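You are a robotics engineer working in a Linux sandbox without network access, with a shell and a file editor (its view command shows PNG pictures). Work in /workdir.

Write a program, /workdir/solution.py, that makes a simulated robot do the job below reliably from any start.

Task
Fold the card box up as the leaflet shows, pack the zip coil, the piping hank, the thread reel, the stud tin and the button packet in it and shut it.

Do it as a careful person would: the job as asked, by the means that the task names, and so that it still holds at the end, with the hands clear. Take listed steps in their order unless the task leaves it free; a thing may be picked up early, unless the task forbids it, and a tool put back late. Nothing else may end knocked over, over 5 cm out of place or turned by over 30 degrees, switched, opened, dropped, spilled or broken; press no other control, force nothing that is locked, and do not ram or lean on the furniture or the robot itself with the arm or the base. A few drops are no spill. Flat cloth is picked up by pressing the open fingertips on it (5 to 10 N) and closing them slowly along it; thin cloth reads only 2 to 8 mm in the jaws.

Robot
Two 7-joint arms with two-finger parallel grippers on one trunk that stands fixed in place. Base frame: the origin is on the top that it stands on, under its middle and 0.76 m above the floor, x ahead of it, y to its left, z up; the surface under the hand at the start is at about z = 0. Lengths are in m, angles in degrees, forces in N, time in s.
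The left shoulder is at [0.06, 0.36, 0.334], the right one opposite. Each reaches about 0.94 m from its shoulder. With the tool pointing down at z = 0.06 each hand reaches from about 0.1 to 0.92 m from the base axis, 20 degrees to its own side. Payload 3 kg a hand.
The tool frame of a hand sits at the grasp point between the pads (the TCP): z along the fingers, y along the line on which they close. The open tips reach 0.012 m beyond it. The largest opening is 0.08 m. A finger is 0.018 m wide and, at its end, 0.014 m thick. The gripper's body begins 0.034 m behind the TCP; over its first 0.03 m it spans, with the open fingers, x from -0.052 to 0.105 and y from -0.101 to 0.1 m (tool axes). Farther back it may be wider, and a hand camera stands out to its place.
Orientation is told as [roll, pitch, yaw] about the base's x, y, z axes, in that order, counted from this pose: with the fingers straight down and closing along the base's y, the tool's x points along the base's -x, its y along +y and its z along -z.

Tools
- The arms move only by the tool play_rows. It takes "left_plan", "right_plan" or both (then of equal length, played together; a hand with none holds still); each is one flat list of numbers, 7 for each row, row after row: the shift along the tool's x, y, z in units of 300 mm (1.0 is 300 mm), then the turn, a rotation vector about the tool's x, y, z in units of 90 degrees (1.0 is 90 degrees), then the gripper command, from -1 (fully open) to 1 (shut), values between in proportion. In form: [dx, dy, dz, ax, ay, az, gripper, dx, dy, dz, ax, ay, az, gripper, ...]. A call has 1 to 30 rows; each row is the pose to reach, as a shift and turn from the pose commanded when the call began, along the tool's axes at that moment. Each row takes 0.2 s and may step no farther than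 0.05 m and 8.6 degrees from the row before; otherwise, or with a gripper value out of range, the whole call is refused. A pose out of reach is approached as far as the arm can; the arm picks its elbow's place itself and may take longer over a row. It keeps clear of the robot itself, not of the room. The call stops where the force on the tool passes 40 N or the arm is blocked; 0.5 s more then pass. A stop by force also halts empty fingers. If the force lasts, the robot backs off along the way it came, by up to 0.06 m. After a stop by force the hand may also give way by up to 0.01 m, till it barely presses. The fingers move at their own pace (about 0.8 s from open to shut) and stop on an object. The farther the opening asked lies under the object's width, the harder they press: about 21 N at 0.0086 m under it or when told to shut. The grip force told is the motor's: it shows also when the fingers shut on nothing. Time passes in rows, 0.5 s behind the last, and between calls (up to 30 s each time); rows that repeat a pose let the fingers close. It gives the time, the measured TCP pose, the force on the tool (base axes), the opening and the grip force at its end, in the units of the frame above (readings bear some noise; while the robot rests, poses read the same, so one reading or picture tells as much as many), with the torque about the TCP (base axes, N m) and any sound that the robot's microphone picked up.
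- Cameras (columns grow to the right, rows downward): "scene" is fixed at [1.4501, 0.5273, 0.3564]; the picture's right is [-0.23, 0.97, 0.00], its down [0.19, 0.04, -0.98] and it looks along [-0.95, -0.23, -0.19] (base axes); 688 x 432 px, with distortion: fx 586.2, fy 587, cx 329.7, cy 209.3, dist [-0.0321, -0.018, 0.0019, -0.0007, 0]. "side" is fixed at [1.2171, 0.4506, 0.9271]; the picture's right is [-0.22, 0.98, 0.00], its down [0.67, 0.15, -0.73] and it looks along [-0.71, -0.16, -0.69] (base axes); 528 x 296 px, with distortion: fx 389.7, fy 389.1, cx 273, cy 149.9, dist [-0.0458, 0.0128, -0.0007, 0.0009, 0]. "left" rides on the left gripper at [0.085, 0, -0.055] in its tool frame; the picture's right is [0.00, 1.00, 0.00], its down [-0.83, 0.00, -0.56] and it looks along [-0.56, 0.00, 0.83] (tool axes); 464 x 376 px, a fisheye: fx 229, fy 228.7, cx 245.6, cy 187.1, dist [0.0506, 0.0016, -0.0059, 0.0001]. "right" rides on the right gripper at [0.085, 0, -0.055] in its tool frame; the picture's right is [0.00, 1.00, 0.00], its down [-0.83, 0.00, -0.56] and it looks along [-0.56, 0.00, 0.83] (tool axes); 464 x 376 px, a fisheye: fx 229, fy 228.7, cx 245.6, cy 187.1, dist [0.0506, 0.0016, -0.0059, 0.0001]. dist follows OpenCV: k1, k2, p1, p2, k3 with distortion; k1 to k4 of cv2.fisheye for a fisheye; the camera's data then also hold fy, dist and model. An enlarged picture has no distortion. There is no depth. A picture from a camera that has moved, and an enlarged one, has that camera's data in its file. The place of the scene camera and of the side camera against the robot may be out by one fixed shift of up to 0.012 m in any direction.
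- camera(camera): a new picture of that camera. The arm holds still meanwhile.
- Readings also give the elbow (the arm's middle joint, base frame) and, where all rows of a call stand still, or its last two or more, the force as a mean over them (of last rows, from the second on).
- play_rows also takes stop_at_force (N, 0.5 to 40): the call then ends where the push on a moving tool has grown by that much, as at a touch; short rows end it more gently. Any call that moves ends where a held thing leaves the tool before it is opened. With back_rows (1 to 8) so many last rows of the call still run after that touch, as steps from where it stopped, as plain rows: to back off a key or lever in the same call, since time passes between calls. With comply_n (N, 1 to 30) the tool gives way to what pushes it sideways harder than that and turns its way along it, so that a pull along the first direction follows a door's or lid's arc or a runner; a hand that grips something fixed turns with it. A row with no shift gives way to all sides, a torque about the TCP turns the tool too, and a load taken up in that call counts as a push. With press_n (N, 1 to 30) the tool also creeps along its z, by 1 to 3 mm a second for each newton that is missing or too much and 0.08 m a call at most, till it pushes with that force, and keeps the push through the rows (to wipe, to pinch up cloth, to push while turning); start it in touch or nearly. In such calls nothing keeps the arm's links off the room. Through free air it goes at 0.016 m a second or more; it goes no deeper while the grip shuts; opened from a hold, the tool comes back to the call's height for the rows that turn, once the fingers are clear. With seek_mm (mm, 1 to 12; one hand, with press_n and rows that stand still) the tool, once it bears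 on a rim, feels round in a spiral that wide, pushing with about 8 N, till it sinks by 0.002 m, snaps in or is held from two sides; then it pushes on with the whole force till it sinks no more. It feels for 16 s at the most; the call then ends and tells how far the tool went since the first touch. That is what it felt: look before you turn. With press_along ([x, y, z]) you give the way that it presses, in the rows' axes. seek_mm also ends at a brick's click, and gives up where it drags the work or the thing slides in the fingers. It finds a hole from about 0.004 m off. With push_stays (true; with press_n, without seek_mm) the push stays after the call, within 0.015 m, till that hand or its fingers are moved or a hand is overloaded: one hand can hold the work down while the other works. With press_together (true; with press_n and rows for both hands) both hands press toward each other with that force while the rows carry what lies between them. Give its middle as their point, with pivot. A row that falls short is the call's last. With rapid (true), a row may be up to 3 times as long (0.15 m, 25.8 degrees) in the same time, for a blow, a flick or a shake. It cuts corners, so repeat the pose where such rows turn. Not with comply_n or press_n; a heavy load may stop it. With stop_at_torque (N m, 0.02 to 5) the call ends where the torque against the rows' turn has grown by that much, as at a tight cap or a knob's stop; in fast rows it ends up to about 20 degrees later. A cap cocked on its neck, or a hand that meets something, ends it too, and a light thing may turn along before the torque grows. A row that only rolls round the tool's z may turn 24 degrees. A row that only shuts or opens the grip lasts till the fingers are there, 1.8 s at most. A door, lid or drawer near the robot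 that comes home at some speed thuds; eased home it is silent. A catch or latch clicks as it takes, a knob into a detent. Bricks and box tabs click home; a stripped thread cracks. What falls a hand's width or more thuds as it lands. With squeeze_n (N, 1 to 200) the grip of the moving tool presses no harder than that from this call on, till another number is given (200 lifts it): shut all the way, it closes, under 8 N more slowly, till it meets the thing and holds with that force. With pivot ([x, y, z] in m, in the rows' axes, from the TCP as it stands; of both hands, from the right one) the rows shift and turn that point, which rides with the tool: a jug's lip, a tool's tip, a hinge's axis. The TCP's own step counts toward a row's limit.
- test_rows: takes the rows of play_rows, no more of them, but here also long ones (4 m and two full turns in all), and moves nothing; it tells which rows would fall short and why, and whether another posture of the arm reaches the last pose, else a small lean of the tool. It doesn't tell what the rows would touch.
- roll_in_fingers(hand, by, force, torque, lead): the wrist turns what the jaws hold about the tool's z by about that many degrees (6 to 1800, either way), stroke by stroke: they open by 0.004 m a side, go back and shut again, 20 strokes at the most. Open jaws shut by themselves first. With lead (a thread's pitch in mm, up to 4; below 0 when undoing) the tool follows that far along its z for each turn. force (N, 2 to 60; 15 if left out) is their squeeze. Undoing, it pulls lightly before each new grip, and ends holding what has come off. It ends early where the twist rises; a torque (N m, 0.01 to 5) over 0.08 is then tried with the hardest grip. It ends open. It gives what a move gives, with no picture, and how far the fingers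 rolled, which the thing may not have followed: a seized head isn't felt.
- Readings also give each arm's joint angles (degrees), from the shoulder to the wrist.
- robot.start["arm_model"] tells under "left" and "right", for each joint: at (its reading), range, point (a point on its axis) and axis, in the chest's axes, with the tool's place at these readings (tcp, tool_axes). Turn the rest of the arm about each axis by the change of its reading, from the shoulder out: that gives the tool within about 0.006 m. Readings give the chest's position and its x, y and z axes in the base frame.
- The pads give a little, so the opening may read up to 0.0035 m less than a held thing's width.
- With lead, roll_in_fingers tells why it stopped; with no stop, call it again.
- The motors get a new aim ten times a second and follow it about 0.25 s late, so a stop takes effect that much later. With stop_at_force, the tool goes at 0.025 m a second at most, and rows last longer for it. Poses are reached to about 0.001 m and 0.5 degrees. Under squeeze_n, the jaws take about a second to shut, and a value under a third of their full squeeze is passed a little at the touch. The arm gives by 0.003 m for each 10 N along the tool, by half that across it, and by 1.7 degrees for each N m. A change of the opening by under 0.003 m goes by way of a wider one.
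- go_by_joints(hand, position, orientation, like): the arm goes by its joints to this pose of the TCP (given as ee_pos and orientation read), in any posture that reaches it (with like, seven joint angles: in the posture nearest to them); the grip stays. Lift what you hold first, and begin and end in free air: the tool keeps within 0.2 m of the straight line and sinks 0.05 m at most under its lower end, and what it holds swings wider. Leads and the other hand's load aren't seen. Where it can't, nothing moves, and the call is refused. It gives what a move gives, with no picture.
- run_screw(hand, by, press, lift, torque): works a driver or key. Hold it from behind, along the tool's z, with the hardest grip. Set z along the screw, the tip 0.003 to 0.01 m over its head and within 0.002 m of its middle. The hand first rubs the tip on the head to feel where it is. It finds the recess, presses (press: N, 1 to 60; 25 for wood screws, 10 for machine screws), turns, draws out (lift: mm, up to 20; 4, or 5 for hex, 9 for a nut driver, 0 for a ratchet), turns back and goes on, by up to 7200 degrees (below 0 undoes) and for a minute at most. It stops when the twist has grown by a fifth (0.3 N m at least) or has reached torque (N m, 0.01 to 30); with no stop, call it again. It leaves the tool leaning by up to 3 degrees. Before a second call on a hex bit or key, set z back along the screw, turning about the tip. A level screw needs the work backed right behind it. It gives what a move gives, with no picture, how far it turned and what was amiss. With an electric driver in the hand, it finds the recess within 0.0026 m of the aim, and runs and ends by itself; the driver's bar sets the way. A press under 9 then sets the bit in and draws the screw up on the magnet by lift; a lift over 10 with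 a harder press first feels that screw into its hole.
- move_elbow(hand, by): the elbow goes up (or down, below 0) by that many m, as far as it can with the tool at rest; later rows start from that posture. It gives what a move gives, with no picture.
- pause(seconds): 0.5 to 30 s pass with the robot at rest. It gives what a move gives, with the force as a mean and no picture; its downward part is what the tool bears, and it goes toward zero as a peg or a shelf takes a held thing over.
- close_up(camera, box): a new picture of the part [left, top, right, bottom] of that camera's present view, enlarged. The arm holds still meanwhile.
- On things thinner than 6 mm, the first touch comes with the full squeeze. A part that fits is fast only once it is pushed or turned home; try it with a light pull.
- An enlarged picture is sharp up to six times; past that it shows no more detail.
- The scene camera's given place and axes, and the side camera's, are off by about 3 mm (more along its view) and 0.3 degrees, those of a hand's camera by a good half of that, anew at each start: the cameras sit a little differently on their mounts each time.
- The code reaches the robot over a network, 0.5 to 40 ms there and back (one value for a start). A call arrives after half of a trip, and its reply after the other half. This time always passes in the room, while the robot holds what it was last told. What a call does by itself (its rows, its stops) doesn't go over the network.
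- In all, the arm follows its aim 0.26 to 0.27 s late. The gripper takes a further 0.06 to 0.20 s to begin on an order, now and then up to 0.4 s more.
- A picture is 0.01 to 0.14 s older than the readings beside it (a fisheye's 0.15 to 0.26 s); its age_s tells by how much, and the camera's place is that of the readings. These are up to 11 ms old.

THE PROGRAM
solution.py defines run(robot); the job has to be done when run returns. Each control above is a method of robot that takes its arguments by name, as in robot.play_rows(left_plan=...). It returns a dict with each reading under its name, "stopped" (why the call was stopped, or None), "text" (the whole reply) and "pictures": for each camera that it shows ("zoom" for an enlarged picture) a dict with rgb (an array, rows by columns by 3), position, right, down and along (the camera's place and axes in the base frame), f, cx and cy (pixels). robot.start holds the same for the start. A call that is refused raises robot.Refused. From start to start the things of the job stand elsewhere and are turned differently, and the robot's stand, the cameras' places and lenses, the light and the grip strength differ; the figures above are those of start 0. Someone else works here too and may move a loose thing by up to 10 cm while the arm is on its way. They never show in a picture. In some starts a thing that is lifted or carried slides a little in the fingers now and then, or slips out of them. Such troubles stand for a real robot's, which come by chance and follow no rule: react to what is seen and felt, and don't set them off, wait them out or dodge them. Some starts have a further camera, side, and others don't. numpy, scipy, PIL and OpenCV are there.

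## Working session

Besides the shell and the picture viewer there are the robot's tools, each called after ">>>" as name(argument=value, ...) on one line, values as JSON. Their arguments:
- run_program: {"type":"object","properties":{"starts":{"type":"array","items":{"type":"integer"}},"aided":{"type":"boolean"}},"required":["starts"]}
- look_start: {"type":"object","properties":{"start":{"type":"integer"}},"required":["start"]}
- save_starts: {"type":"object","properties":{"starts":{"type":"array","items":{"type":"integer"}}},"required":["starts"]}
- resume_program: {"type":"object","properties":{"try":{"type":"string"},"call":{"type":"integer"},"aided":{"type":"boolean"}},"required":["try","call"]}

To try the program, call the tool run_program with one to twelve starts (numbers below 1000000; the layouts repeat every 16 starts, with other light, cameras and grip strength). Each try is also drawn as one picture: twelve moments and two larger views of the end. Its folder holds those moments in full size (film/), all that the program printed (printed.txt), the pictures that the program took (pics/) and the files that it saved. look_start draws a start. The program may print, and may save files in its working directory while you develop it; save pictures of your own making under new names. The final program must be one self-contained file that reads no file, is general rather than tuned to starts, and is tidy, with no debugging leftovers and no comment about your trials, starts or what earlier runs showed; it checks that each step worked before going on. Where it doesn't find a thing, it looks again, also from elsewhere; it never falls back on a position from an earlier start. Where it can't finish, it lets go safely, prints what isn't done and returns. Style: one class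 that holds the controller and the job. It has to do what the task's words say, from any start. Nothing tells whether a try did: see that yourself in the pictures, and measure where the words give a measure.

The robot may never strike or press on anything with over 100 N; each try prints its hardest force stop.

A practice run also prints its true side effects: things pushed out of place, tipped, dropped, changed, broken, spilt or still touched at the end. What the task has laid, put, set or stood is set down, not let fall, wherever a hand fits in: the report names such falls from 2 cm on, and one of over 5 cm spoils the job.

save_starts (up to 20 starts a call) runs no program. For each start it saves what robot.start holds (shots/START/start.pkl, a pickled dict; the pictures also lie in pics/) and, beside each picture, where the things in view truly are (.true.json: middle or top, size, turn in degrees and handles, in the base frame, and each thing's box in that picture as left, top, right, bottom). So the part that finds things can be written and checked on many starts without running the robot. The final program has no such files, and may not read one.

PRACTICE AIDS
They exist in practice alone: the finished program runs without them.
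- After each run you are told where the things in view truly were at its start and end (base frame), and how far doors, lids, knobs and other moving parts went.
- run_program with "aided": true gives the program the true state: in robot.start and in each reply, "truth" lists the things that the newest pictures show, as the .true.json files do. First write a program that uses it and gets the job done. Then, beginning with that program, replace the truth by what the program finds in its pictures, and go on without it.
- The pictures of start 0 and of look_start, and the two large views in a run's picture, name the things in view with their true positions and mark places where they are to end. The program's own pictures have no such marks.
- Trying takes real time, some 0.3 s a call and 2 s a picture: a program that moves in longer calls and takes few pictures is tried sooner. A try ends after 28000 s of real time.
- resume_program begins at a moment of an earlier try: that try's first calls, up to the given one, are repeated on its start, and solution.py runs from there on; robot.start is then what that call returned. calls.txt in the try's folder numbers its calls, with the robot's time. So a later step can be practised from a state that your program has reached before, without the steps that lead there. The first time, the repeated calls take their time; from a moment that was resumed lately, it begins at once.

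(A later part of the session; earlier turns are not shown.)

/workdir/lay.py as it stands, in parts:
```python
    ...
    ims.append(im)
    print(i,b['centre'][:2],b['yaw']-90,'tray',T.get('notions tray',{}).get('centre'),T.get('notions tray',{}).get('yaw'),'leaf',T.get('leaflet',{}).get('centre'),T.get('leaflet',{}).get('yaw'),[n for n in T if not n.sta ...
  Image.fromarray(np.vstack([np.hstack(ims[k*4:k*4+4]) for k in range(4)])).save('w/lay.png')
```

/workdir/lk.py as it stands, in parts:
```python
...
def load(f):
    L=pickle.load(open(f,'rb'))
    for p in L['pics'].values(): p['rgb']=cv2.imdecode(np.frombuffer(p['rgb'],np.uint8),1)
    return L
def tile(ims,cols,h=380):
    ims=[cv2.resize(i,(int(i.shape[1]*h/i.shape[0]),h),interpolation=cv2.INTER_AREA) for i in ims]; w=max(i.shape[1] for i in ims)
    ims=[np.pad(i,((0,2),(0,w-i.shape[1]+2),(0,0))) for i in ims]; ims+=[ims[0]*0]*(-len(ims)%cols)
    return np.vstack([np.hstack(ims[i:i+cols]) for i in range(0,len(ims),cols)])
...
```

```bash
cd /workdir && cat src/6_job.py; cat aid.py e_main.py
```

```text
    # ----------------------------------------------------------------------------------------------------- folding

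    def stop_at(self, point, rotation):
        return dict(zip(("point", "rotation"), self.on_table(point, rotation)))

    def hold_down(self, plan, newtons):
        """Sets the hand that holds the card, and so begins a fold."""
        hand, (spot, facing) = OTHER[plan["hand"]], plan["hold"]["poses"][1]
        point, rotation = self.on_table(spot, facing)
        self.busy += [hand, plan["hand"]]
        if plan["hold"].get("pinch"):
            self.move(hand, dict(point=above(point), rotation=rotation, opening=0.03), point + Z * 0.003, step=0.02, squeeze_n=200)
            self.take(hand)
        else:
            inside = self.on_table(spot * [1, 0.76, 1])[0]
            self.move(hand, dict(point=above(point), rotation=rotation, opening=0), inside + Z * 0.04, inside + Z * 0.01,
                      dict(point=point + Z * 0.005, step=0.01), dict(point=point + Z * 0.002, step=0.004),
                      dict(point=point - Z * newtons / 8000, step=0.0012), squeeze_n=200)
        if not self.push(hand, -Z, newtons, 0.0008):
            raise InterruptedError("nothing under the hand that holds")

    def poke(self, hand, point, rotation, out, newtons):
        """Sets the fingers against a flap's edge with a force; gives how far the aim then lies from `point`."""
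        start = point + out * 0.005
        self.move(hand, dict(point=np.r_[start[:2], self.aim[hand][0][2]], rotation=rotation, opening=0), start + Z * 0.008,
                  dict(point=point + out * 0.004, step=0.003), squeeze_n=200)
        self.move(hand, self.aim[hand][0] + Z * (point - self.pose(hand)[0])[2] - out * 0.005, step=0.0008)
        self.push(hand, -out, newtons, 0.0005, ease=newtons < 5)
        return self.aim[hand][0] - point

    def flap_stops(self, plan, name, angles):
        return [self.stop_at(*flap_pose(self.angles, name, plan["work"]["style"], angle)) for angle in angles]

    def crack_flap(self, plan, name):
        """Lifts a flat flap by friction on its edge, far enough for it to keep a gap that a finger can get under."""
        hand, out = plan["hand"], place_frame(self.place)[0] @ crease(name, self.angles)[2]
        newtons, top, bow = (14, 28, 0.007) if name == "front wall" else (12.5, 31, 0.002)
        stops = self.flap_stops(plan, name, np.linspace(self.angles[name], top, 13))
        offset = self.poke(hand, stops[0]["point"], stops[0]["rotation"], out, newtons)
        self.move(hand, *[stop["point"] + offset - out * bow * k * k for stop, k in zip(stops, np.linspace(0, 1, 13))][1:])
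        print('   crack', (self.force(hand) @ out).round(1))
        self.move(hand, self.aim[hand][0] + out * 0.032, step=0.008)
        self.measure([name], [hand, "zoom"])

    def straighten(self, name):
        """Takes a wall and the panels beyond it for one straight flap with the same outer edge."""
        if name in CHAINS:
            bend = 0.52 * self.angles["wall top"] + 0.46 * self.angles["inner wall"]
            self.angles.update(flap_state(self.angles, name, self.angles[name] + bend))

    def lift_lid(self, ahead):
        """Raises the back wall by lifting the lid by one of its wings."""
        plan = self.stage(lambda: lift_job(self.angles), ahead)
        hand, goal = plan["hand"], OVERFOLD["back wall"]
        self.hold_down(plan, 22)
        angles = np.r_[np.linspace(self.angles["back wall"], goal, 29), np.linspace(goal, 28, 12)]
        stops = [self.stop_at(*lift_pose(self.angles, plan["work"]["wing"], plan["work"]["style"], angle)) for angle in angles]
        self.move(hand, dict(stops[0], point=above(stops[0]["point"]), opening=0.04), stops[0], step=0.025, squeeze_n=200)
        if self.take(hand, squeeze=12) > 0.001:
            self.move(hand, *stops[1:29])
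            self.angles.update(SPRUNG["back wall"])
            self.peak(plan)
            self.move(hand, *stops[29:])

    def fold_flap(self, name, ahead):
        """Breaks a flat flap's crease with a small lift, then gets behind its edge and folds it over."""
        goal = OVERFOLD[name]
        plan = self.stage(lambda: flap_job(self.angles, name), ahead)
        hand, out = plan["hand"], place_frame(self.place)[0] @ crease(name, self.angles)[2]
        self.hold_down(plan, 27)
        for _ in range(4):
            self.straighten(name)
            if edge_height(name, self.angles[name]) > 0.002:
                break
            self.crack_flap(plan, name)
        else:
            return
        start = self.angles[name]
        angles = np.r_[np.arange(start, 64, 3.5), np.arange(max(64, start), goal, 6), goal]
        stops = self.flap_stops(plan, name, angles)
        offset = self.poke(hand, stops[0]["point"], stops[0]["rotation"], out, (5 if name in CHAINS else 6) * (start < 25))
        for stop, a in zip(stops, angles):
            stop["point"] += offset * np.interp(a, [64, 90], [1, 0]) - out * np.interp(a - start, [0, 20, 35, 60], [0, 0.0015, 0.0015, 0])
        self.move(hand, *[stop for stop, a in zip(stops[1:], angles[1:]) if a < 134], step=0.012)
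        self.angles.update(SPRUNG[name])
        if goal > 134:
            self.move(hand, *[stop for stop, a in zip(stops, angles) if a >= 134], step=0.001 if name in SIDES else 0.0015)
            self.push(hand, -Z, 10 * (name not in SIDES), 0.001)
        height = self.pose(hand)[0][2]
        back = [stop for stop, a in zip(stops, angles) if a > 55 and (a < 134 or stop["point"][2] > height)][::-2]
        self.move(hand, *back, back[-1]["point"] + out * (0.3 * reach_of(name) if name in CHAINS else 0.008), step=0.01)

    def fold_ear(self, name, ahead):
        """Pinches an ear, turns it well past its place and back."""
        plan = self.stage(lambda: ear_job(self.angles, name), ahead)
        hand, style, goal = plan["hand"], plan["work"]["style"], OVERFOLD[name]
        self.hold_down(plan, 12)
        if name in EARS[:2] or self.angles[name] < 55:
            angles = np.r_[np.linspace((self.angles[name], 85), (goal, 85), 22), np.linspace((goal, 85), (84, 87), 10), [(82, 92)]]
            stops = [self.stop_at(*ear_pose(self.angles, name, style, *pair)) for pair in angles]
            self.move(hand, dict(stops[0], point=above(stops[0]["point"]), opening=0.06), stops[0], step=0.025, squeeze_n=200)
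            if self.take(hand) < 0.001:
                return
            self.move(hand, *stops[1:23])
            self.angles.update(SPRUNG[name])
            self.move(hand, *stops[23:])
            self.release(hand)
        if name in EARS[2:]:
            self.crimp_ear(hand, name, style)

    def crimp_ear(self, hand, name, style):
        """Squeezes a back ear flat against its side. An ear that stayed over the back wall would keep that from rising."""
        behind, ahead, shut = (self.stop_at(*crimp_pose(name, style, *spot)) for spot in ((-0.045, 0.015), (0.031, 0.015), (0.034, 0)))
        self.move(hand, above(self.aim[hand][0], 0.085), dict(behind, point=above(behind["point"], 0.085), opening=0.05),
                  dict(behind, step=0.025), dict(ahead, step=0.008), squeeze_n=200)
        self.move(hand, dict(point=(ahead["point"] + shut["point"]) / 2, opening=0.03, step=0.004), dict(shut, opening=0.012, step=0.004))
        print('   crimp', self.take(hand, 4, 12))
        del self.gripping[hand]
        self.move(hand, dict(opening=0.03), dict(ahead, opening=0.05, step=0.006), dict(behind, step=0.012), squeeze_n=200)

    def upright_side(self, name):
        """Pinches a side so that it stands upright. While it leans outwards its ear sticks up and blocks the inner wall."""
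        plan = self.plan_alone([option([self.on_table(*g["pose"])], g["merit"], grip=g)
                                for g in grip_options(self.angles) if name in g["panels"]], 0.04)
        if plan and self.take_postures(plan["postures"]) and self.confirm_place():
            self.drag(plan["hand"], plan["work"]["grip"], [])
            self.let_go()
            self.measure(SIDES)

    def roll_front(self, ahead):
        """Rolls the inner wall over the ears, squeezes the double wall and presses its tabs into their slots."""
        self.stage(lambda: roll_job(self.angles), ahead, arms=False)
        for side in SIDES:
            self.upright_side(side)
        plan = self.stage(lambda: roll_job(self.angles))
        hand, style = plan["hand"], (plan["work"]["poses"][0][1], plan["work"]["along"])
        self.hold_down(plan, 22)
        first, *path = [dict(self.stop_at(*jaw_pose(*style, x, z, width)), opening=width / 1000, step=0.012 if x > 90 else 0.004)
                        for x, z, width in roll_path(self.angles)]
        self.move(hand, dict(first, point=above(first["point"]), step=0.04), dict(first, step=0.025), squeeze_n=200)
        if self.angles["wall top"] + self.angles["inner wall"] < 60:
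            self.angles.update({"front wall": 45, "wall top": 30, "inner wall": 8})
            self.move(hand, *path[:-5])
            print('   top', self.pose(hand)[0][2], self.force(hand))
            self.peak(plan)
            self.rolls += 1
            if self.pose(hand)[0][2] > 0.0721 + 0.0005 * self.rolls:
                return self.move(hand, *path[-7:1:-1], step=0.012)
            path = path[-5:]
        self.angles.update({"front wall": 50, "wall top": 50, "inner wall": 40})
        self.move(hand, *path, dict(self.stop_at(*squeeze_pose(*style, 41, 22)), opening=0.041, step=0.002))
        self.gripping[hand] = 0.08
        if self.squeeze_front(hand, style):
            self.heard = ""
            self.grip(hand, 0, 3, squeeze_n=12)
            self.move(hand, *[self.stop_at(*jaw_pose(*style, 83.5, z, 0)) for z in (22, 9)], step=0.001)
            for newtons in (27, 35):
                if "click" not in self.heard or newtons < 30:
                    self.push(hand, -Z, newtons, 0.001)
            self.peak(plan)
            if "click" in self.heard:
                self.angles.update(SPRUNG["inner wall"])
                self.gripping[hand], self.locked = 0.03, True

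    def squeeze_front(self, hand, style):
        """Rocks the jaws on the double wall till the tabs have scraped across the floor; tells whether they have."""
        gap = 31.0
        for _ in range(5):
            for tilt, lead in ((22, 3), (22, 6), (22, 6), (15, 1), (7, 1), (0, 1)):
                c, s = np.cos(np.radians(tilt)), np.sin(np.radians(tilt))
                width = (gap + 17.5 * s) / c
                stop = self.stop_at(*squeeze_pose(*style, width - lead * (gap > 12), tilt))
                self.move(hand, dict(stop, opening=max(width - 10, 0) / 1000, step=0.002), {}, squeeze_n=24)
                gap = 1000 * self.readings[f"{hand}_grip_width"] * c - 17.5 * s
                print('%.0f' % gap, end=' ')
            if gap < 10.5:
                return gap > 5
        return False

    # ---------------------------------------------------------------------------------------- packing and shutting

    def pick_options(self, name, place):
        """Ways to take a thing whose fingers keep clear of the other things, and whose hand keeps clear of the box."""
        (centre, yaw), options = self.goods[name], []
        point, blocks = np.r_[centre, 0.004 + GRIP_HEIGHT], dict(enumerate(self.card_blocks(place, [self.angles])))
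        for start in (yaw, yaw + 180) if GOODS[name][1] else range(0, 360, 15):
            rotation = turn(Z, start) @ DOWN
            fingers = point + finger_points(GOODS[name][0] + 0.02) @ rotation.T
            room = min([norm(fingers[:, :2] - c).min() - np.hypot(GOODS[n][0], GOODS[n][1] or 0) / 2
                        for n, (c, _) in self.goods.items() if n != name] + [0.01])
            if (hand_room(np.linspace(point, above(point), 3), rotation, 0.08, blocks) > [0.004, 0.011, 0.011]).all():
                options.append(option([(point, rotation)], room))
        return options

    def plan_pick(self, name, place):
        tray, self.tray = self.tray, (*self.tray[:3], self.tray[3] * [1, 1, 0])
        plan, self.tray = self.plan_alone(self.pick_options(name, place), 0.08, ("left",), place), tray
        return plan

    def carry_job(self, name):
        return dict(pack_job(self.angles, name, [n for n in GOODS if n not in self.goods]), needs=functools.partial(self.plan_pick, name))

    def pack(self, name):
        hand, width, packed = "left", GOODS[name][0], [n for n in GOODS if n not in self.goods]
        self.stage(lambda: self.carry_job(name), [functools.partial(self.carry_job, n) for n in self.goods if n != name], False)
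        plan = self.plan_pick(name, self.place)
        if plan is None or not self.take_postures(plan["postures"]):
            return
        stops = [self.stop_at(*pose) for pose in plan["work"]["poses"]]
        if not self.confirm_thing(name):
            return
        self.busy.append(hand)
        self.move(hand, dict(stops[0], opening=width + 0.02), dict(stops[1], step=0.02), squeeze_n=200)
        print('   grip', self.take(hand, squeeze=20), self.force(hand))
        self.move(hand, stops[0], step=0.025)
        plan = self.plan_job(pack_job(self.angles, name, packed), self.place)
        if plan is None or not self.take_postures(plan["postures"]):
            return
        stops = [self.stop_at(*pose) for pose in plan["work"]["poses"]]
        self.look('carry ' + name, ('left',))
        print('   tilt', plan["work"]["merit"] / -0.0008, 'carried', self.readings[f"{hand}_grip_width"], self.force(hand))
        self.move(hand, stops[0], stops[1]["point"] + Z * 0.02, step=0.02)
        with contextlib.suppress(InterruptedError):
            self.move(hand, stops[1]["point"] - Z * 0.001, step=0.003, stop_at_force=4)
        print('   set', self.readings[f"{hand}_grip_width"], self.force(hand))
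        del self.goods[name]

    def pack_all(self):
        """Packs the middle of the box first, then what lies nearest to the left arm, whose hand leans over the rest."""
        while self.goods:
            name = min(self.goods, key=lambda n: (n != "thread reel") * norm(self.on_table(np.r_[GOODS[n][3], 0])[0] - FOOT["left"]))
            self.insist(f"pack the {name}", lambda: self.pack(name), [], lambda: name not in self.goods)

    def shut_lid(self):
        """One hand raises the lid and lowers it; the other braces the box and then pushes the tuck in."""
        plan = self.stage(lambda: shut_job(self.angles))
        hand, helper = plan["hand"], OTHER[plan["hand"]]
        self.busy += [hand, helper]
        path, self.heard = raising_path(self.angles), ""

        def go(who, spots, step, **options):
            style = plan["work" if who == hand else "hold"]["style"]
            self.move(who, *[self.stop_at(*shut_pose(style, *spot)) for spot in spots], step=step, **options)

        for who in (helper, hand):
            self.move(who, dict(opening=0.08), squeeze_n=200)
        go(helper, BRACING[:1], 0.025)
        go(helper, BRACING[1:], 0.004)
        go(hand, path[:1], 0.025)
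        go(hand, path[1:12], 0.008)
        self.peak(plan)
        go(hand, path[12:20], 0.012)
        self.peak(plan)
        self.angles.update({"back wall": 37, "lid": 20})
        go(hand, path[20:], 0.003)
        self.peak(plan)
        go(helper, [(TUCKING[0][0], *BRACING[0][1:]), TUCKING[0]], 0.015)
        go(hand, [hook_spot(lid) for lid in (54, 60, 65)], 0.004)
        self.peak(plan)
        go(helper, TUCKING[1:], 0.005)
        for lid, ease in ((72, 0), (77, 0), (81, 3), (84, 6), (86, 9), (88, 13)):
            go(helper, [(TUCKING[-1][0] + ease, *TUCKING[-1][1:])], 0.001)
            go(hand, [hook_spot(lid)], 0.001)
            print('   tuck', lid, self.force(hand), self.force(helper))
        self.peak(plan)
        go(helper, [(TUCKING[0][0] - 15, *TUCKING[-1][1:])], 0.01)
        go(hand, [hook_spot(90, -91)], 0.001)
        self.push(hand, -Z, 16, 0.001)
        self.peak(plan)
        self.angles.update({"back wall": 90, "lid": 88, "tuck": 90})
        self.move(hand, self.aim[hand][0] + self.aim[hand][1] @ Z * -0.02, step=0.003)
        self.peak(plan)

    # ----------------------------------------------------------------------------------------------------- the job

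    def insist(self, task, work, panels, done, tries=4):
        """Works at a step, lets go and looks, until the step is seen to be done."""
        for _ in range(tries):
            if done():
                return
            print(task)
            with contextlib.suppress(InterruptedError):
                work()
            self.let_go()
            self.measure(panels)
        if not done():
            raise RuntimeError(f"it didn't manage to {task}")

    def fold(self, name, following=None):
        """Folds a panel; the place for it is chosen with an eye to the fold that follows."""
        ahead = [lambda: fold_job({**self.angles, **SPRUNG[name]}, following) if following else shut_job({**self.angles, **SPRUNG[name]})]
        special = {"inner wall": self.roll_front, "back wall": self.lift_lid}
        work = special.get(name) or functools.partial(self.fold_ear if name in EARS else self.fold_flap, name)
        self.insist(f"fold the {name}", lambda: work(ahead), list(SPRUNG[name]),
                    lambda: self.locked if name == "inner wall" else self.angles[name] > LEAST[name])

import json, time, pickle
np.set_printoptions(suppress=True)
def project(pic,P):
    d=np.asarray(P,float)-pic['position']
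    x,y,z=d@pic['right'],d@pic['down'],d@pic['along']
    k=pic.get('dist')
    if pic.get('model')=='fisheye':
        r=np.hypot(x,y)+1e-12; t=np.arctan2(r,z); t2=t*t
        s=t*(1+t2*(k[0]+t2*(k[1]+t2*(k[2]+t2*k[3]))))/r; a,b=x*s,y*s
    else:
        z=np.maximum(z,1e-6); a,b=x/z,y/z
        if k is not None:
            r2=np.minimum(a*a+b*b,2); g=1+r2*(k[0]+r2*(k[1]+r2*k[4]))
            a,b=a*g+2*k[2]*a*b+k[3]*(r2+2*a*a),b*g+k[2]*(r2+2*b*b)+2*k[3]*a*b
    return np.stack([pic['f']*a+pic['cx'],pic.get('fy',pic['f'])*b+pic['cy']],-1)
NAMES = {n: 'card box ' + n.replace('wing', 'lid wing').replace('tuck', 'lid flap') for n in PANELS}
EDGES = [(.301,-.117,.448),(.406,-.085,.49),(.289,-.112,.45),(.35,-.107,.44),(.391,-.145,.44),(.313,-.113,.437),(.313,-.133,.5),(.324,-.156,.442),(.374,-.169,.44),(.377,-.113,.44),(.398,-.11,.435),(.277,.01,.525),(.407,-.137,.43),(.381,-.038,.485),(.328,-.099,.447),(.344,-.152,.45)]
class Aided(BoxPacker):
    def __init__(s, robot):
        s.T = {}; s.fresh = {}; s.looks = []; s.log = []; s.t0 = time.process_time(); super().__init__(robot); s.note(robot.start); s.scene = robot.start['pictures'].get('scene'); s.table_edge = .43; s.set_tray((.68, .25), 0); s.set_leaf((.35, -.1), -170)
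    def note(s, r):
        s.log.append({k: v for k, v in r.items() if k.startswith(('left_', 'right_')) or k == 'time'})
        tr = r.get('truth')
        for t in (tr['things'] if isinstance(tr, dict) else tr or []): s.T[t['name']] = t; s.fresh[t['name']] = t
        for l in r.get('text', '').split('\n'):
            if 'out of reach' in l or 'heard' in l and l != 'heard: click': print('!!', l[:170])
        if r.get('stopped'): print('STOP', r['stopped'][:75])
    def call(s, control, **k):
        try: r = super().call(control, **k)
        except s.robot.Refused as e: print('REF', end=' '); s.log.append(dict(refused=k, now={h: s.readings[h+'_joint angles'] for h in HANDS}, text=str(e))); raise
        s.note(r); s.log[-1]['call'] = control; s.log[-1]['like'] = k.get('like'); return r
    def set_tray(s, c, yaw): s.tray = (turn(Z, yaw), np.array([*c[:2], 0.]), np.array([-.08, -.135, -.05]), np.array([.08, .135, .033 if getattr(s, 'goods', 1) else .013]))
    def set_leaf(s, c, yaw):
        a = np.radians(yaw); e = np.array([np.cos(a), np.sin(a), 0]); n = np.array([np.sin(a), -np.cos(a), 0]); up = Z*np.cos(.52)-n*np.sin(.52); o = np.array([*c[:2], 0])+n*.0965
        s.leaflet = (np.stack([e, up, np.cross(e, up)], 1), o, np.array([-.21, 0, -.004]), np.array([.21, .305, .004]))
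        s.leaflet_foot = (np.stack([e, -n, Z], 1), o, np.array([-.21, 0, -1]), np.array([.21, .19, 1]))
    def truth(s):
        b = s.T['card box']; yaw = b['yaw']-90; ref = 0 if s.place is None else s.place[2]
        A = {n: s.fresh[m]['now'] for n in PANELS for m in (NAMES[n],) if m in s.fresh and 'now' in s.fresh[m]}
        if 'back wall' not in A and 'pivot' in s.fresh.get('card box lid', {}):
            d = turn(Z, yaw).T @ (np.array(s.fresh['card box lid']['pivot']) - [*b['centre'][:2], 0]); A['back wall'] = np.degrees(np.arctan2(d[2]-.0015, -.0865-d[0]))
        return np.array([*b['centre'][:2], (yaw-ref+180) % 360-180+ref]), A
    def update(s, names=()):
        if 'leaflet' in s.T: s.set_leaf(s.T['leaflet']['centre'], s.T['leaflet']['yaw']); s.table_edge = min(EDGES, key=lambda e: np.hypot(*(np.array(e[:2])-s.T['leaflet']['centre'][:2])))[2]
        if 'notions tray' in s.T: s.set_tray(s.T['notions tray']['centre'], s.T['notions tray']['yaw'])
        elif 'piping hank' in s.T: t = s.T['piping hank']; s.set_tray(t['centre']+turn(Z, t['yaw'])@[.036, 0, 0], t['yaw'])
        s.place, A = s.truth(); s.angles.update({n: a for n, a in A.items() if n in names or abs(a) > 6 or abs(s.angles[n]) > 6})
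    def find_goods(s): s.goods = {n: (np.array(s.T[n]['centre'][:2]), s.T[n]['yaw']+(90 if (s.T[n]['size'][0]-GOODS[n][0])**2 < (s.T[n]['size'][1]-GOODS[n][0])**2 else 0)) for n in GOODS}
    def look(s, tag, cams=('zoom', 'left', 'right')):
        s.fresh = {}; pics = {}
        if s.place is None: cams = ('scene', 'left', 'right')
        for c in cams:
            if c == 'zoom':
                px = project(s.scene, s.on_table(np.zeros(3))[0] + card_rim(s.angles) @ place_frame(s.place)[0].T); h, w = s.scene['rgb'].shape[:2]
                box = np.r_[np.maximum(px.min(0) - 20, 0), np.minimum(px.max(0) + 20, [w, h])].round().astype(int).tolist()
                r = s.call('close_up', camera='scene', box=box)
            elif c == 'tray':
                px = project(s.scene, s.tray[1] + np.array([(x, y, z) for x in (-.11, .11) for y in (-.16, .16) for z in (0, .04)]) @ s.tray[0].T); h, w = s.scene['rgb'].shape[:2]
                r = s.call('close_up', camera='scene', box=np.r_[np.maximum(px.min(0) - 10, 0), np.minimum(px.max(0) + 10, [w, h])].round().astype(int).tolist())
            else: r = s.call('camera', camera=c)
            pics.update({k: dict(v, rgb=cv2.imencode('.png', v['rgb'])[1].tobytes()) for k, v in r.get('pictures', {}).items()})
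        s.looks.append(dict(tag=tag, pics=pics, truth=s.fresh, place=s.place, angles=dict(s.angles), readings={k: v for k, v in s.readings.items() if k.startswith(('left_', 'right_', 'time'))}))
        if pics: pickle.dump(s.looks[-1], open('look%03d.pkl' % len(s.looks), 'wb'))
    def state(s, A=None): return ' '.join('%s:%.0f' % (''.join(w[0] for w in n.split()).upper() if ' ' in n else n, a) for n, a in (A or s.angles).items() if abs(a) > 1)
    def locate_box(s): s.look('locate'); s.update(); print('   at', s.place.round(3))
    def confirm_place(s):
        s.look('confirm'); old = s.place; s.update()
        if place_span(old, s.place) > .006: print('   MOVED', old, s.place); return False
        return True
    def confirm_thing(s, name):
        s.look('pick ' + name, ('left', 'tray')); old = dict(s.goods); s.find_goods(); s.goods = {n: s.goods[n] for n in old}
        if norm(old[name][0] - s.goods[name][0]) > .004: print('   THING MOVED', old[name], s.goods[name]); return False
        return True
    def measure(s, names, hands=None): s.look('measure ' + ','.join(names), hands or ('zoom', 'left', 'right')); s.update(names); print('   t=%.0f cpu=%.0f' % (s.readings['time'], time.process_time()-s.t0), s.state(), s.place.round(3))
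    def peak(s, plan):
        h = plan['hand']; s.look('peak', (h, 'zoom')); F = place_frame(s.place)[0].T
        print('   peak F', (F@s.force(h)).round(1), 'H', (F@s.force(OTHER[h])).round(1), 'w', s.readings[h+'_grip_width'], s.state(s.truth()[1]), s.truth()[0].round(3))
    def stage(s, *a, **k):
        p = super().stage(*a, **k); ori = lambda R: Rotation.from_matrix(R@DOWN).as_euler('xyz', degrees=True).round()
        print('  %s works, clear %.3f' % (p['hand'], p['clear']), ori(p['work']['poses'][1][1]), *(('hold', p['hold']['poses'][1][0].round(3), ori(p['hold']['poses'][1][1])) if p['hold'] else ())); return p
    def slide_box(s, way): print('  slide', way[0].round(3), '->', way[-1].round(3), 'room %.3f' % s.room_for_box(way, card_rim(s.angles)).min(), 'cpu=%.0f' % (time.process_time()-s.t0)); super().slide_box(way)
def run(robot):
    b = Aided(robot)
    try: b.locate_box(); print(b.state()); job(b)
    finally: json.dump(b.log, open('log.json', 'w'), default=list)
def run(robot):
    import traceback, sys
    with open('out.txt', 'w') as f, contextlib.redirect_stdout(sys.stdout if type(robot).__name__ == 'Fake' else f):
        b = Aided(robot); end = 'ok'
        try: b.update(); b.locate_box(); job(b)
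        except Exception as e: traceback.print_exc(file=sys.stdout); end = repr(e)
        finally: json.dump(b.log, open('log.json', 'w'), default=list)
    print(end[:100])
def job(b):
    b.look('tray', ('tray',)); b.update(); b.find_goods(); names = list(OVERFOLD)
    for h, yaws in (('left', (-30, 0, 30)), ('left', range(90, 271, 30)), ('right', range(0, 360, 30))):
        print('hover', b.hover((h,), b.on_table(-0.05 * X)[0], 0.27, yaws)); b.look('survey ' + h, (h, 'zoom'))
    print('hover', b.hover(('left',), b.tray[1], 0.22)); b.look('survey tray', ('left', 'scene'))
    for n, m in zip(names, names[1:] + [None]): b.fold(n, m)
    b.look('tray', ('tray',)); b.find_goods()
    b.pack_all()
    h = b.hover(HANDS, b.place, 0.2); b.look('packed', (h or 'left', 'zoom'))
    try: b.insist('shut', b.shut_lid, ['lid', 'back wall'], lambda: b.angles['lid'] > 84 and b.fresh.get('card box lid', {}).get('now', 0) > 84, 1)
    finally: h = b.hover(HANDS, b.place, 0.25); b.call('pause', seconds=10); b.measure(list(PANELS))
```

```bash
cd /workdir && cat vt.py t.py t2.py fake.py dryall.sh mk.sh vd.py
```

```text
# offline vision bench
import sys,glob,pickle,time,os
os.environ['OMP_NUM_THREADS']=os.environ['OPENBLAS_NUM_THREADS']='1'
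import lk
exec(''.join(open(f).read() for f in sorted(glob.glob('src/[1-8]*.py'))))
cv2.setNumThreads(1); DRIFT=float(os.environ.get('DRIFT',3e-4))
np.set_printoptions(suppress=True,precision=1,linewidth=200)
NAMES = {n: 'card box ' + n.replace('wing', 'lid wing').replace('tuck', 'lid flap') for n in PANELS}
SHORT={n:''.join(w[0] for w in n.split()).upper() if ' ' in n else n for n in PANELS}
def truth(L):
    T=L['truth']
    if 'card box' not in T: return None,{}
    b=T['card box']; yaw=b['yaw']-90; ref=L['place'][2]; yaw=(yaw-ref+180)%360-180+ref
    A={n:T[m]['now'] for n,m in NAMES.items() if m in T and 'now' in T[m]}
    F=panel_frames({**L['angles'],**A}); P=[np.zeros(2)]; Q=[b['centre'][:2]]
    for n in A:
        if 'wing' in n or 'ear' in n or any(p not in A for p in lineage(n)[1:-1]): continue
        P.append(crease(n,{**L['angles'],**A})[0][:2]); Q.append(T[NAMES[n]]['pivot'][:2])
    P,Q=np.array(P),np.array(Q); P=P@turn(Z,yaw)[:2,:2].T; p,q=P-P.mean(0),Q-Q.mean(0)
    d=(p[:,0]*q[:,1]-p[:,1]*q[:,0]).sum()/((p*p).sum()+.003); 
    return np.r_[Q.mean(0)-turn(Z,np.degrees(d))[:2,:2]@P.mean(0),yaw+np.degrees(d)],A
def draw(view,state):
    im=view['rgb'].copy(); im[view['maps'][...,3]<2]//=2
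    im=cv2.resize(im,None,fx=2,fy=2)
    _,e,ev,p,_=edge_evidence(view,card_poses(state[None]),np.arange(len(EDGE_PANEL)),np.array([-.0007,0,.0007]))
    for q,v in zip(project(view,p),ev.max(1)): cv2.circle(im,tuple(((q*2+.5)*16).astype(int)),32,(0,255,0) if v>.4 else (255,255,0) if v>.1 else (0,200,255) if v>-.1 else (255,0,0),-1,cv2.LINE_AA,4)
    return im

class Replay(BoxPacker):
    def __init__(s,L):
        class R: start=L['readings']
        super().__init__(R); s.T={}
    def at(s,L): s.L=L; s.readings=L['readings']; s.T.update(L['truth'])
    def picture(s,c,around): return s.L['pics']['zoom' if c=='scene' else c]
    def all(s): return [s.view('scene' if c=='zoom' else c) for c in s.L['pics'] if c!='scene']
def calibrate(run):
    Ls=[lk.load(f'{run}/look{n:03d}.pkl') for n in (2,3,4,5,6)]; b=Replay(Ls[0])
    if not Ls[1]['tag'].startswith('survey'): return
    for L in Ls: b.at(L)
    t=b.T['notions tray']; b.tray=(turn(Z,t['yaw']),np.r_[t['centre'][:2],0]); b.goods={n:np.array(b.T[n]['centre']) for n in GOODS}
    place,A=truth(Ls[1]); V=[]
    for L in Ls[1:4]: b.at(L); V+=b.all()
    pts=placed(np.array([(x,y,.003) for x in np.linspace(-.05,.05,9) for y in np.linspace(-.06,.06,9)]),place[None])[0]
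    for v in V:
        s=sample(v,project(v,pts)); s=s[s[:,3]>norm(pts-v['origin'])]; b.tints[v['camera']]=np.median(s[:,:3],0); v['maps'][...,:3]-=b.tints[v['camera']]
    st,b.mounts,d,sup=fit_card(V,np.r_[place,np.zeros(14)],np.r_[.02,.02,5,[.01]*14],b.mounts,MOUNT_PLAY,(.012,.008,.005,.003,.002,.0015,.0015))
    b.place=st[:3]; b.mount_play=d[17:,17:]*4; return b
def step(b,L):
    b.at(L); b.place=L['place'].copy(); b.angles=dict(L['angles']); A=b.angles
    b.locked=A['inner wall']>80 and A['wall top']>75
    if b.locked: A.update(SPRUNG['inner wall'])
    b.goods={n:np.array(b.T[n]['centre']) for n in GOODS}
    names=[n for n in L['tag'][8:].split(',') if n] if L['tag'].startswith('measure') else []
    if 'floor' in names: names=['back wall']
    if len(names)==1: names+=list(CHAINS.get(names[0],()))+[e for e in EARS if PANELS[e][0]==names[0]]
    if 'back wall' in names: names+=['lid']
    V=b.all(); return V,names,b.track(V,names)
exec(open('vt.py').read())
out=[]
for run in sys.argv[2:]:
    b=calibrate('runs/'+run)
    if not b: continue
    for f in sorted(glob.glob(f'runs/{run}/look*.pkl'))[6:]:
        L=lk.load(f); b.at(L)
        if not L['tag'].startswith(('measure','locate','confirm')): continue
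        place,A=truth(L)
        if place is None: continue
        t=time.process_time(); V,names,ok=step(b,L); t=time.process_time()-t
        out.append(dict(run=run,n=int(f[-7:-4]),tag=L['tag'],ok=ok,names=names,e=(b.place-place)*[1000,1000,1],prior=(L['place']-place)*[1000,1000,1],A=A,est=dict(b.angles),before=L['angles'],q=b.quality,t=t,unseen=b.unseen))
pickle.dump(out,open(f'w/v{sys.argv[1]}.pkl','wb'))
exec(open('vt.py').read())
S={}
def ring(r,z,n=12): a=np.linspace(0,6.283,n,endpoint=False); return np.c_[r*np.cos(a),r*np.sin(a),np.full(n,z)]/1000
def pts(l): return np.array(l)/1000
P={'thread reel':dict(top=ring(13,32),side=ring(18,18),ground=ring(27,4)),'stud tin':dict(label=ring(17.5,26),text=pts([(x,5,26) for x in range(-12,13,4)]),rim=ring(22.7,26),side=ring(25,14),ground=ring(32,4)),
'zip coil':dict(hole=ring(2,30),hub=ring(7,30),top=ring(17,30),side=ring(25,24),ground=ring(33,4)),'button packet':dict(label=pts([(x,y,28) for x in (-18,0,18) for y in (-9,9)]),text=pts([(x,0,28) for x in range(-18,19,4)]),top=pts([(x,y,28) for x in (-18,0,18) for y in (-16,16)]),side=pts([(27.5,0,16),(-27.5,0,16),(0,20,16),(0,-20,16)])),
'piping hank':dict(top=pts([(x,y,28) for x in (-18,0,18) for y in range(-22,23,3)]),end=pts([(x,y,25) for x in (-18,0,18) for y in (-30.5,30.5)]),side=pts([(x,y,16) for x in (-26,26) for y in range(-20,21,5)]),endside=pts([(0,33,15),(0,-33,15)]))}
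for run in sorted(glob.glob('runs/073*')):
    b=calibrate(run)
    for n in (2,3,4,5,6):
        L=lk.load(f'{run}/look{n:03d}.pkl'); b.at(L); b.goods={}; b.tray=None
        for v in b.all():
            def add(k,p):
                s=sample(v,project(v,p)); s=s[s[:,3]>norm(p-v['origin'])]
                if len(s): S.setdefault((k,v['camera']=='scene'),[]).append(np.median(s[:,:3],0) if 'text' not in k and 'hank' not in k else s[:,:3].mean(0))
            if n in (2,6):
                for g,parts in P.items():
                    t=b.T[g]
                    for k,p in parts.items():
                        q=placed(p,np.array([[*t['centre'][:2],t['yaw']]]))[0]
                        if 'side' in k or k=='ground': q=q[dot(unit((q-t['centre'])*[1,1,0]),unit(v['origin']-q))>.3]
                        add(g+' '+k,q)
            t=b.T['leaflet']; c=np.array(t['centre'])-turn(Z,t['yaw'])@Y*.0965; pl=np.array([[*c[:2],t['yaw']]])
            add('leaflet',placed(np.array([(s,h*.5,h*.866) for s in np.linspace(-.19,.19,20) for h in np.linspace(.02,.28,14)]),pl)[0])
            add('table',placed(np.array([(s,-.02,0) for s in np.linspace(-.19,.19,20)]),pl)[0])
            add('floor',np.array([(x,.56,0) for x in np.linspace(.4,.6,20)]))
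for k,v in sorted(S.items()): print('%-26s'%k[0],'scene' if k[1] else 'hand ',len(v),(np.median(v,0)*100).round(),(np.std(v,0)*100).round())
for i in range(16):
    st=pickle.load(open(f'shots/{i}/start.pkl','rb')); p=st['pictures']['scene']; T={t['name']:t for t in (lambda d:d['things'] if isinstance(d,dict) else d)(__import__('json').load(open(glob.glob(f'shots/{i}/pics/*scene.true.json')[0])))}
    v=mounted(p,np.zeros(6)); v['maps']=np.dstack([colours(p['rgb']),np.ones(p['rgb'].shape[:2],np.float32)]); t=T['card box']
    q=placed(np.array([(x,y,.003) for x in np.linspace(0,.12,9) for y in np.linspace(-.06,.06,9)]),np.array([[*t['centre'][:2],t['yaw']-90]]))[0]
    tab=np.array([(x,y,0) for x in np.linspace(.1,.6,30) for y in np.linspace(0,.42,30)])
    s=sample(v,project(v,tab))[:,:3]; c=np.median(sample(v,project(v,q))[:,:3],0)
    print(i,(np.median(v['maps'][...,:3].reshape(-1,3),0)-c)*100,(np.percentile(s[:,1],[80,90,95])-c[1])*100,p['position']*100,T['leaflet']['yaw'],T['notions tray']['yaw'] if 'notions tray' in T else '')
"""python3 fake.py N : dry-runs solution.py (kinematics only)"""
import pickle,json,glob,sys,time,numpy as np
import dry as S
from dry import Rotation as Rot
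def o2R(o): return Rot.from_euler('xyz',o,degrees=True).as_matrix()@S.DOWN
class Fake:
    class Refused(Exception): pass
    def __init__(s,i):
        s.start=pickle.load(open(f'shots/{i}/start.pkl','rb')); T={}
        for f in glob.glob(f'shots/{i}/pics/*.true.json'):
            for t in json.load(open(f))['things']: T[t['name']]=t
        s.start['truth']=list(T.values()); s.st={k:v for k,v in s.start.items() if k not in ('truth','pictures')}; s.st['stopped']=None; s.st['text']=''; s.n=0
    def go_by_joints(s,hand,position,orientation,like=None):
        s.st['time']+=1.2+np.abs(np.array(like)-s.st[hand+'_joint angles']).max()/45
        s.st.update({hand+'_ee_pos':position,hand+'_orientation':orientation,hand+'_joint angles':like}); return dict(s.st)
    def play_rows(s,**k):
        for h in S.HANDS:
            if h+'_plan' not in k: continue
            rows=np.array(k[h+'_plan']).reshape(-1,7); assert 0<len(rows)<=30 and np.isfinite(rows).all() and np.abs(rows[:,6]).max()<=1
            d=np.diff(np.vstack([np.zeros(7),rows]),axis=0); assert np.linalg.norm(d[:,:3],axis=1).max()*.3<=.05 and np.linalg.norm(d[:,3:6],axis=1).max()*90<=8.6,'step too long'
            p=np.array(s.st[h+'_ee_pos']); R=o2R(s.st[h+'_orientation']); q=np.radians(S.SIGNS[h]*s.st[h+'_joint angles']+S.OFFSETS)[None]
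            for r in rows:
                P=p+R@r[:3]*.3; Q=R@Rot.from_rotvec(r[3:6]*np.pi/2).as_matrix(); q,e=S.follow(h,q,P[None],Q[None])
            if e>.002 or (q<S.LIMITS[h][0]).any() or (q>S.LIMITS[h][1]).any(): print('FAKE out of reach',h,e,np.degrees(q).round())
            w=(1-rows[-1,6])*.04; w=.074 if abs(w-.066)<1e-6 else max(w,.009 if k.get('squeeze_n')==24 else .003)
            s.st.update({h+'_ee_pos':P.tolist(),h+'_orientation':Rot.from_matrix(Q@S.DOWN).as_euler('xyz',degrees=True).tolist(),h+'_joint angles':S.SIGNS[h]*(np.degrees(q[0])-S.OFFSETS),h+'_grip_width':w})
        s.st['time']+=len(rows)*.2+.5; return dict(s.st,text='heard: click')
    def camera(s,**k): return dict(s.st)
    close_up=pause=camera
A=S.Aided; up=A.update
def update(s,names=()):
    if s.place is None: up(s)
A.look=lambda s,*a:None; A.update=update; A.peak=lambda s,p:None; A.push=lambda s,*a,**k:True
def measure(s,names,hands=None):
    if hands: s.angles[names[0]]=8; return
    if 'side' in ' '.join(names) and len(names)==1:
        for e in S.EARS:
            if e.split()[0]==names[0].split()[0]: s.angles[e]=-35
    if 'back ear' in ' '.join(names): s.angles[names[0]]=90
    if not s.goods: s.set_tray(s.tray[1],np.degrees(np.arctan2(s.tray[0][1,0],s.tray[0][0,0])))
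    if 'lid' in names[:1]: s.angles['lid']=90; s.fresh['card box lid']=dict(now=90)
    print('   t=%.0f cpu=%.0f'%(s.readings['time'],time.process_time()-s.t0),s.place.round(3))
A.measure=measure
if __name__=='__main__':
    S.FULL=len(sys.argv)>2; S.run(Fake(int(sys.argv[1])))
#!/bin/sh
export OMP_NUM_THREADS=1 OPENBLAS_NUM_THREADS=1
cat src/[1-8]*.py aid.py e_main.py > dry.py; rm -f w/f/*
echo ${@:-0 1 2 3 4 5 6 7 8 9 10 11 12 13 14 15} | tr ' ' '\n' | xargs -P ${P:-2} -I{} sh -c 'timeout 900 python3 -u fake.py {} > w/f/{}.txt 2>&1'
#!/bin/sh
cat src/[1-8]*.py aid.py "$1" > solution.py
exec(open('vt.py').read())
ims=[]; B={}
for a in sys.argv[1:]:
    s,n=a.split(':')[:2]; run=glob.glob(f'runs/07[2-9]_start{s}')[-1]
    if run not in B: B[run]=calibrate(run)
    b=B[run]; L=lk.load(f'{run}/look{int(n):03d}.pkl'); V,names,ok=step(b,L); place,A=truth(L)
    st=np.r_[b.place,[b.angles[k] for k in ORDER[1:]]]
    if a.endswith('t'): st=np.r_[place,[A.get(k,b.angles[k]) for k in ORDER[1:]]]
    print(a,ok,(b.place-place)*[1000,1000,1],{SHORT[k]:(round(b.angles[k]),round(v)) for k,v in A.items() if abs(v-b.angles[k])>3})
    row=[draw(v,st) for v in V]; row=[cv2.resize(i,(i.shape[1]*520//i.shape[0],520),interpolation=cv2.INTER_AREA) for i in row]; row=np.hstack(row); cv2.putText(row,a,(5,20),0,.7,(255,255,0),2); ims.append(np.pad(row,((0,2),(0,2110-row.shape[1]),(0,0))))
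cv2.imwrite('w/m.png',np.vstack(ims)[...,::-1])
```

```bash
cd /workdir && python3 - <<'E'
s=open('t2.py').read()
s=s.replace("            t=b.T['leaflet'];","            if 'leaflet' not in b.T: continue\n            t=b.T['leaflet'];").replace("T['leaflet']['yaw']","T.get('leaflet',{}).get('yaw')")
open('t2.py','w').write(s)
E
time timeout 300 python3 t2.py; cat lk.py
```

```text
button packet label        hand  12 [ 64. -43.  -8.] [10.  1.  3.]
button packet label        scene 12 [ 61. -41.  -9.] [4. 1. 1.]
button packet side         hand  8 [-146.  -26.   62.] [24.  7. 10.]
button packet side         scene 12 [-78. -41.  55.] [7. 2. 2.]
button packet text         hand  12 [ 41. -43. -11.] [12.  2.  1.]
button packet text         scene 12 [ 30. -42. -10.] [10.  2.  1.]
button packet top          hand  12 [-16. -43.  32.] [21.  3. 23.]
button packet top          scene 12 [-42. -38.  68.] [ 7.  4. 10.]
floor                      hand  26 [ 41. -45. -17.] [33.  6.  3.]
floor                      scene 9 [-62. -28.  -3.] [35.  3.  3.]
leaflet                    hand  40 [ 29. -38.  -9.] [10.  4.  1.]
leaflet                    scene 37 [ 29. -37.  -8.] [12.  2.  1.]
piping hank end            hand  12 [  6. -11.  -2.] [6. 5. 1.]
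piping hank end            scene 12 [ 6. -3.  0.] [7. 5. 1.]
piping hank endside        hand  1 [-52.  -9.  -1.] [0. 0. 0.]
piping hank endside        scene 4 [-50.   2.   3.] [13.  3.  2.]
piping hank side           hand  7 [-74. -27.  -2.] [37.  6.  3.]
piping hank side           scene 12 [ 19. -40.  -9.] [16.  2.  1.]
piping hank top            hand  12 [ 39. -41. -10.] [6. 1. 0.]
piping hank top            scene 12 [ 39. -40. -10.] [7. 1. 0.]
stud tin ground            hand  6 [ 10. -31.  -5.] [17.  1.  1.]
stud tin ground            scene 12 [  5. -30.  -4.] [15.  5.  2.]
stud tin label             hand  12 [ 58. -35.  -6.] [7. 1. 1.]
stud tin label             scene 12 [ 55. -33.  -5.] [7. 1. 1.]
stud tin rim               hand  12 [ 18. -35.  -7.] [13.  4.  2.]
stud tin rim               scene 12 [ -8. -33.  -5.] [11.  3.  1.]
stud tin side              hand  8 [-42. -27.  -3.] [19.  4.  3.]
stud tin side              scene 12 [-23. -28.  -2.] [5. 1. 1.]
stud tin text              hand  12 [ 29. -34.  -6.] [12.  1.  1.]
stud tin text              scene 12 [ 25. -33.  -5.] [17.  2.  1.]
table                      hand  43 [ 10. -30.  -2.] [8. 1. 1.]
table                      scene 38 [  8. -28.  -2.] [8. 2. 1.]
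thread reel ground         hand  5 [-10. -29.  -5.] [15.  2.  1.]
thread reel ground         scene 12 [  5. -29.  -6.] [26. 19.  9.]
thread reel side           hand  6 [-151.   43.  -88.] [31. 11. 16.]
thread reel side           scene 12 [ -85.   51. -116.] [4. 2. 3.]
thread reel top            hand  12 [ 60. -41.  -9.] [7. 1. 1.]
thread reel top            scene 12 [ 55. -40.  -9.] [3. 1. 0.]
zip coil ground            hand  8 [-19. -30.  -5.] [15.  1.  1.]
zip coil ground            scene 12 [ 22. -30.  -4.] [15.  2.  1.]
zip coil hole              hand  12 [-198.   23.   -5.] [57. 16. 10.]
zip coil hole              scene 12 [-68.  -5.  -7.] [9. 4. 2.]
zip coil hub               hand  12 [-21. -19. -13.] [12.  4.  2.]
zip coil hub               scene 12 [-10.  -8.  -9.] [13.  5.  2.]
zip coil side              hand  8 [-141.  -43.  -16.] [33. 10.  6.]
zip coil side              scene 12 [-78. -96. -28.] [5. 2. 1.]
zip coil top               hand  12 [-43. -88. -29.] [6. 2. 1.]
zip coil top               scene 12 [-42. -84. -28.] [4. 1. 1.]
0 [ 14.5 -31.9  -5. ] [0.1 1.5 3.3] [145.   52.7  35.6] 172.0 171.0
1 [ 11.1 -31.2  -3.8] [0.2 1.4 3. ] [101.6  70.2  46.4] 166.0 -3.0
2 [ 13.7 -31.8  -4.7] [-0.7  0.6  1.9] [104.3  51.8  49.3] 171.0 -179.0
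3 [ 11.6 -30.3  -4.1] [-0.1  1.3  2.5] [97.8 76.7 50. ] -175.0 -5.0
4 [  2.4 -30.7  -3.8] [0.4 1.6 2.7] [99.6 67.4 46. ] 172.0 -175.0
5 [ 27.2 -32.3  -5.8] [0.6 2.2 3.3] [114.5  27.9  42.6] 166.0 2.0
6 [ 28.4 -33.2  -5.3] [-2.4  0.   1.3] [99.1 68.  32.5] -175.0 -173.0
7 [ 21.  -33.2  -4.8] [0.2 1.2 2.5] [114.7  28.   54.3] 174.0 29.0
8 [  8.7 -30.9  -4.3] [0.5 1.5 2.4] [108.4  61.9  44.2] 166.0 -174.0
9 [ 27.  -33.   -5.5] [-0.4  2.5  4.9] [101.3  62.2  32.5] -165.0 177.0
10 [ 12.4 -30.2  -3.7] [0.6 1.7 3.3] [111.8 111.7  41.7] -175.0 -173.0
11 [ 10.1 -30.   -3.4] [-0.1  1.1  2.3] [111.8  76.8  40.1] 180.0 
12 [ 19.3 -32.8  -5.7] [0.4 1.7 2.8] [120.2  32.6  54.1] 170.0 -110.0
13 [  5.4 -30.7  -3.2] [-0.1  0.8  1.9] [110.9  67.2  44.6] -167.0 
14 [  9.2 -31.4  -3.5] [0.2 1.6 3.2] [113.2  65.2  30.3] -174.0 39.0
15 [  9.7 -31.3  -3.7] [-0.3  0.9  1.6] [101.8  74.   33.2] -161.0 -143.0
import sys,pickle,glob,cv2,numpy as np
def load(f):
    L=pickle.load(open(f,'rb'))
    for p in L['pics'].values(): p['rgb']=cv2.imdecode(np.frombuffer(p['rgb'],np.uint8),1)
    return L
def tile(ims,cols,h=380):
    ims=[cv2.resize(i,(int(i.shape[1]*h/i.shape[0]),h),interpolation=cv2.INTER_AREA) for i in ims]; w=max(i.shape[1] for i in ims)
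    ims=[np.pad(i,((0,2),(0,w-i.shape[1]+2),(0,0))) for i in ims]; ims+=[ims[0]*0]*(-len(ims)%cols)
    return np.vstack([np.hstack(ims[i:i+cols]) for i in range(0,len(ims),cols)])
if __name__=='__main__':
    run=sys.argv[1]
    if len(sys.argv)==2:
        for f in sorted(glob.glob(f'runs/{run}/look*.pkl')):
            L=pickle.load(open(f,'rb')); print(f[-7:-4],L['tag'][:22],','.join(L['pics']),end=' | ')
    else:
        cols=int(sys.argv[2]); h=int(sys.argv[3]); ims=[]
        for a in sys.argv[4:]:
            n,c=a.split(':'); im=load(f'runs/{run}/look{int(n):03d}.pkl')['pics'][c]['rgb'].copy(); cv2.putText(im,a,(5,20),0,.6,(255,255,0),2); ims.append(im)
        cv2.imwrite('w/m.png',tile(ims,cols,h)[...,::-1])
real	0m12.355s
user	0m10.739s
sys	0m0.997s
```

```bash
cd /workdir && python3 lk.py 073_start32 | cut -c1-1500; python3 - <<'E'
import lk,cv2,glob,numpy as np
ims=[]
for r in ('073_start32','073_start44'):
    for n,c in ((2,'zoom'),(6,'left'),(3,'left')):
        ims.append(lk.load(f'runs/{r}/look{n:03d}.pkl')['pics'][c]['rgb'])
cv2.imwrite('w/m.png',lk.tile(ims,3,480)[...,::-1])
E
```

```text
001 locate zoom,left,right | 002 tray zoom | 003 survey left left,zoom | 004 survey left left,zoom | 005 survey right right,zoom | 006 survey tray left,scene | 007 confirm zoom,left,right | 008 measure left side right,zoom | 009 measure left side zoom,left,right | 010 confirm zoom,left,right | 011 locate zoom,left,right | 012 confirm zoom,left,right | 013 measure right side left,zoom | 014 measure right side zoom,left,right | 015 confirm zoom,left,right | 016 locate zoom,left,right | 017 confirm zoom,left,right | 018 measure left front ear zoom,left,right | 019 confirm zoom,left,right | 020 measure right front ea zoom,left,right | 021 confirm zoom,left,right | 022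 locate zoom,left,right | 023 confirm zoom,left,right | 024 measure left back ear zoom,left,right | 025 confirm zoom,left,right | 026 locate zoom,left,right | 027 confirm zoom,left,right | 028 locate zoom,left,right | 029 confirm zoom,left,right | 030 measure right back ear zoom,left,right | 031 confirm zoom,left,right | 032 measure front wall right,zoom | 033 measure front wall,wal zoom,left,right | 034 confirm zoom,left,right | 035 measure left side,righ zoom,left,right | 036 confirm zoom,left,right | 037 peak right,zoom | 038 peak right,zoom | 039 measure front wall,wal zoom,left,right | 040 confirm zoom,left,right | 041 locate zoom,left,right | 042 confirm zoom,left,right | 043 measure tuck zoom,left,right | 044 confirm zoom,left,right | 045 measure tuck right,zoom | 046 measure tuck zoom,left,right | 047 confirm
```

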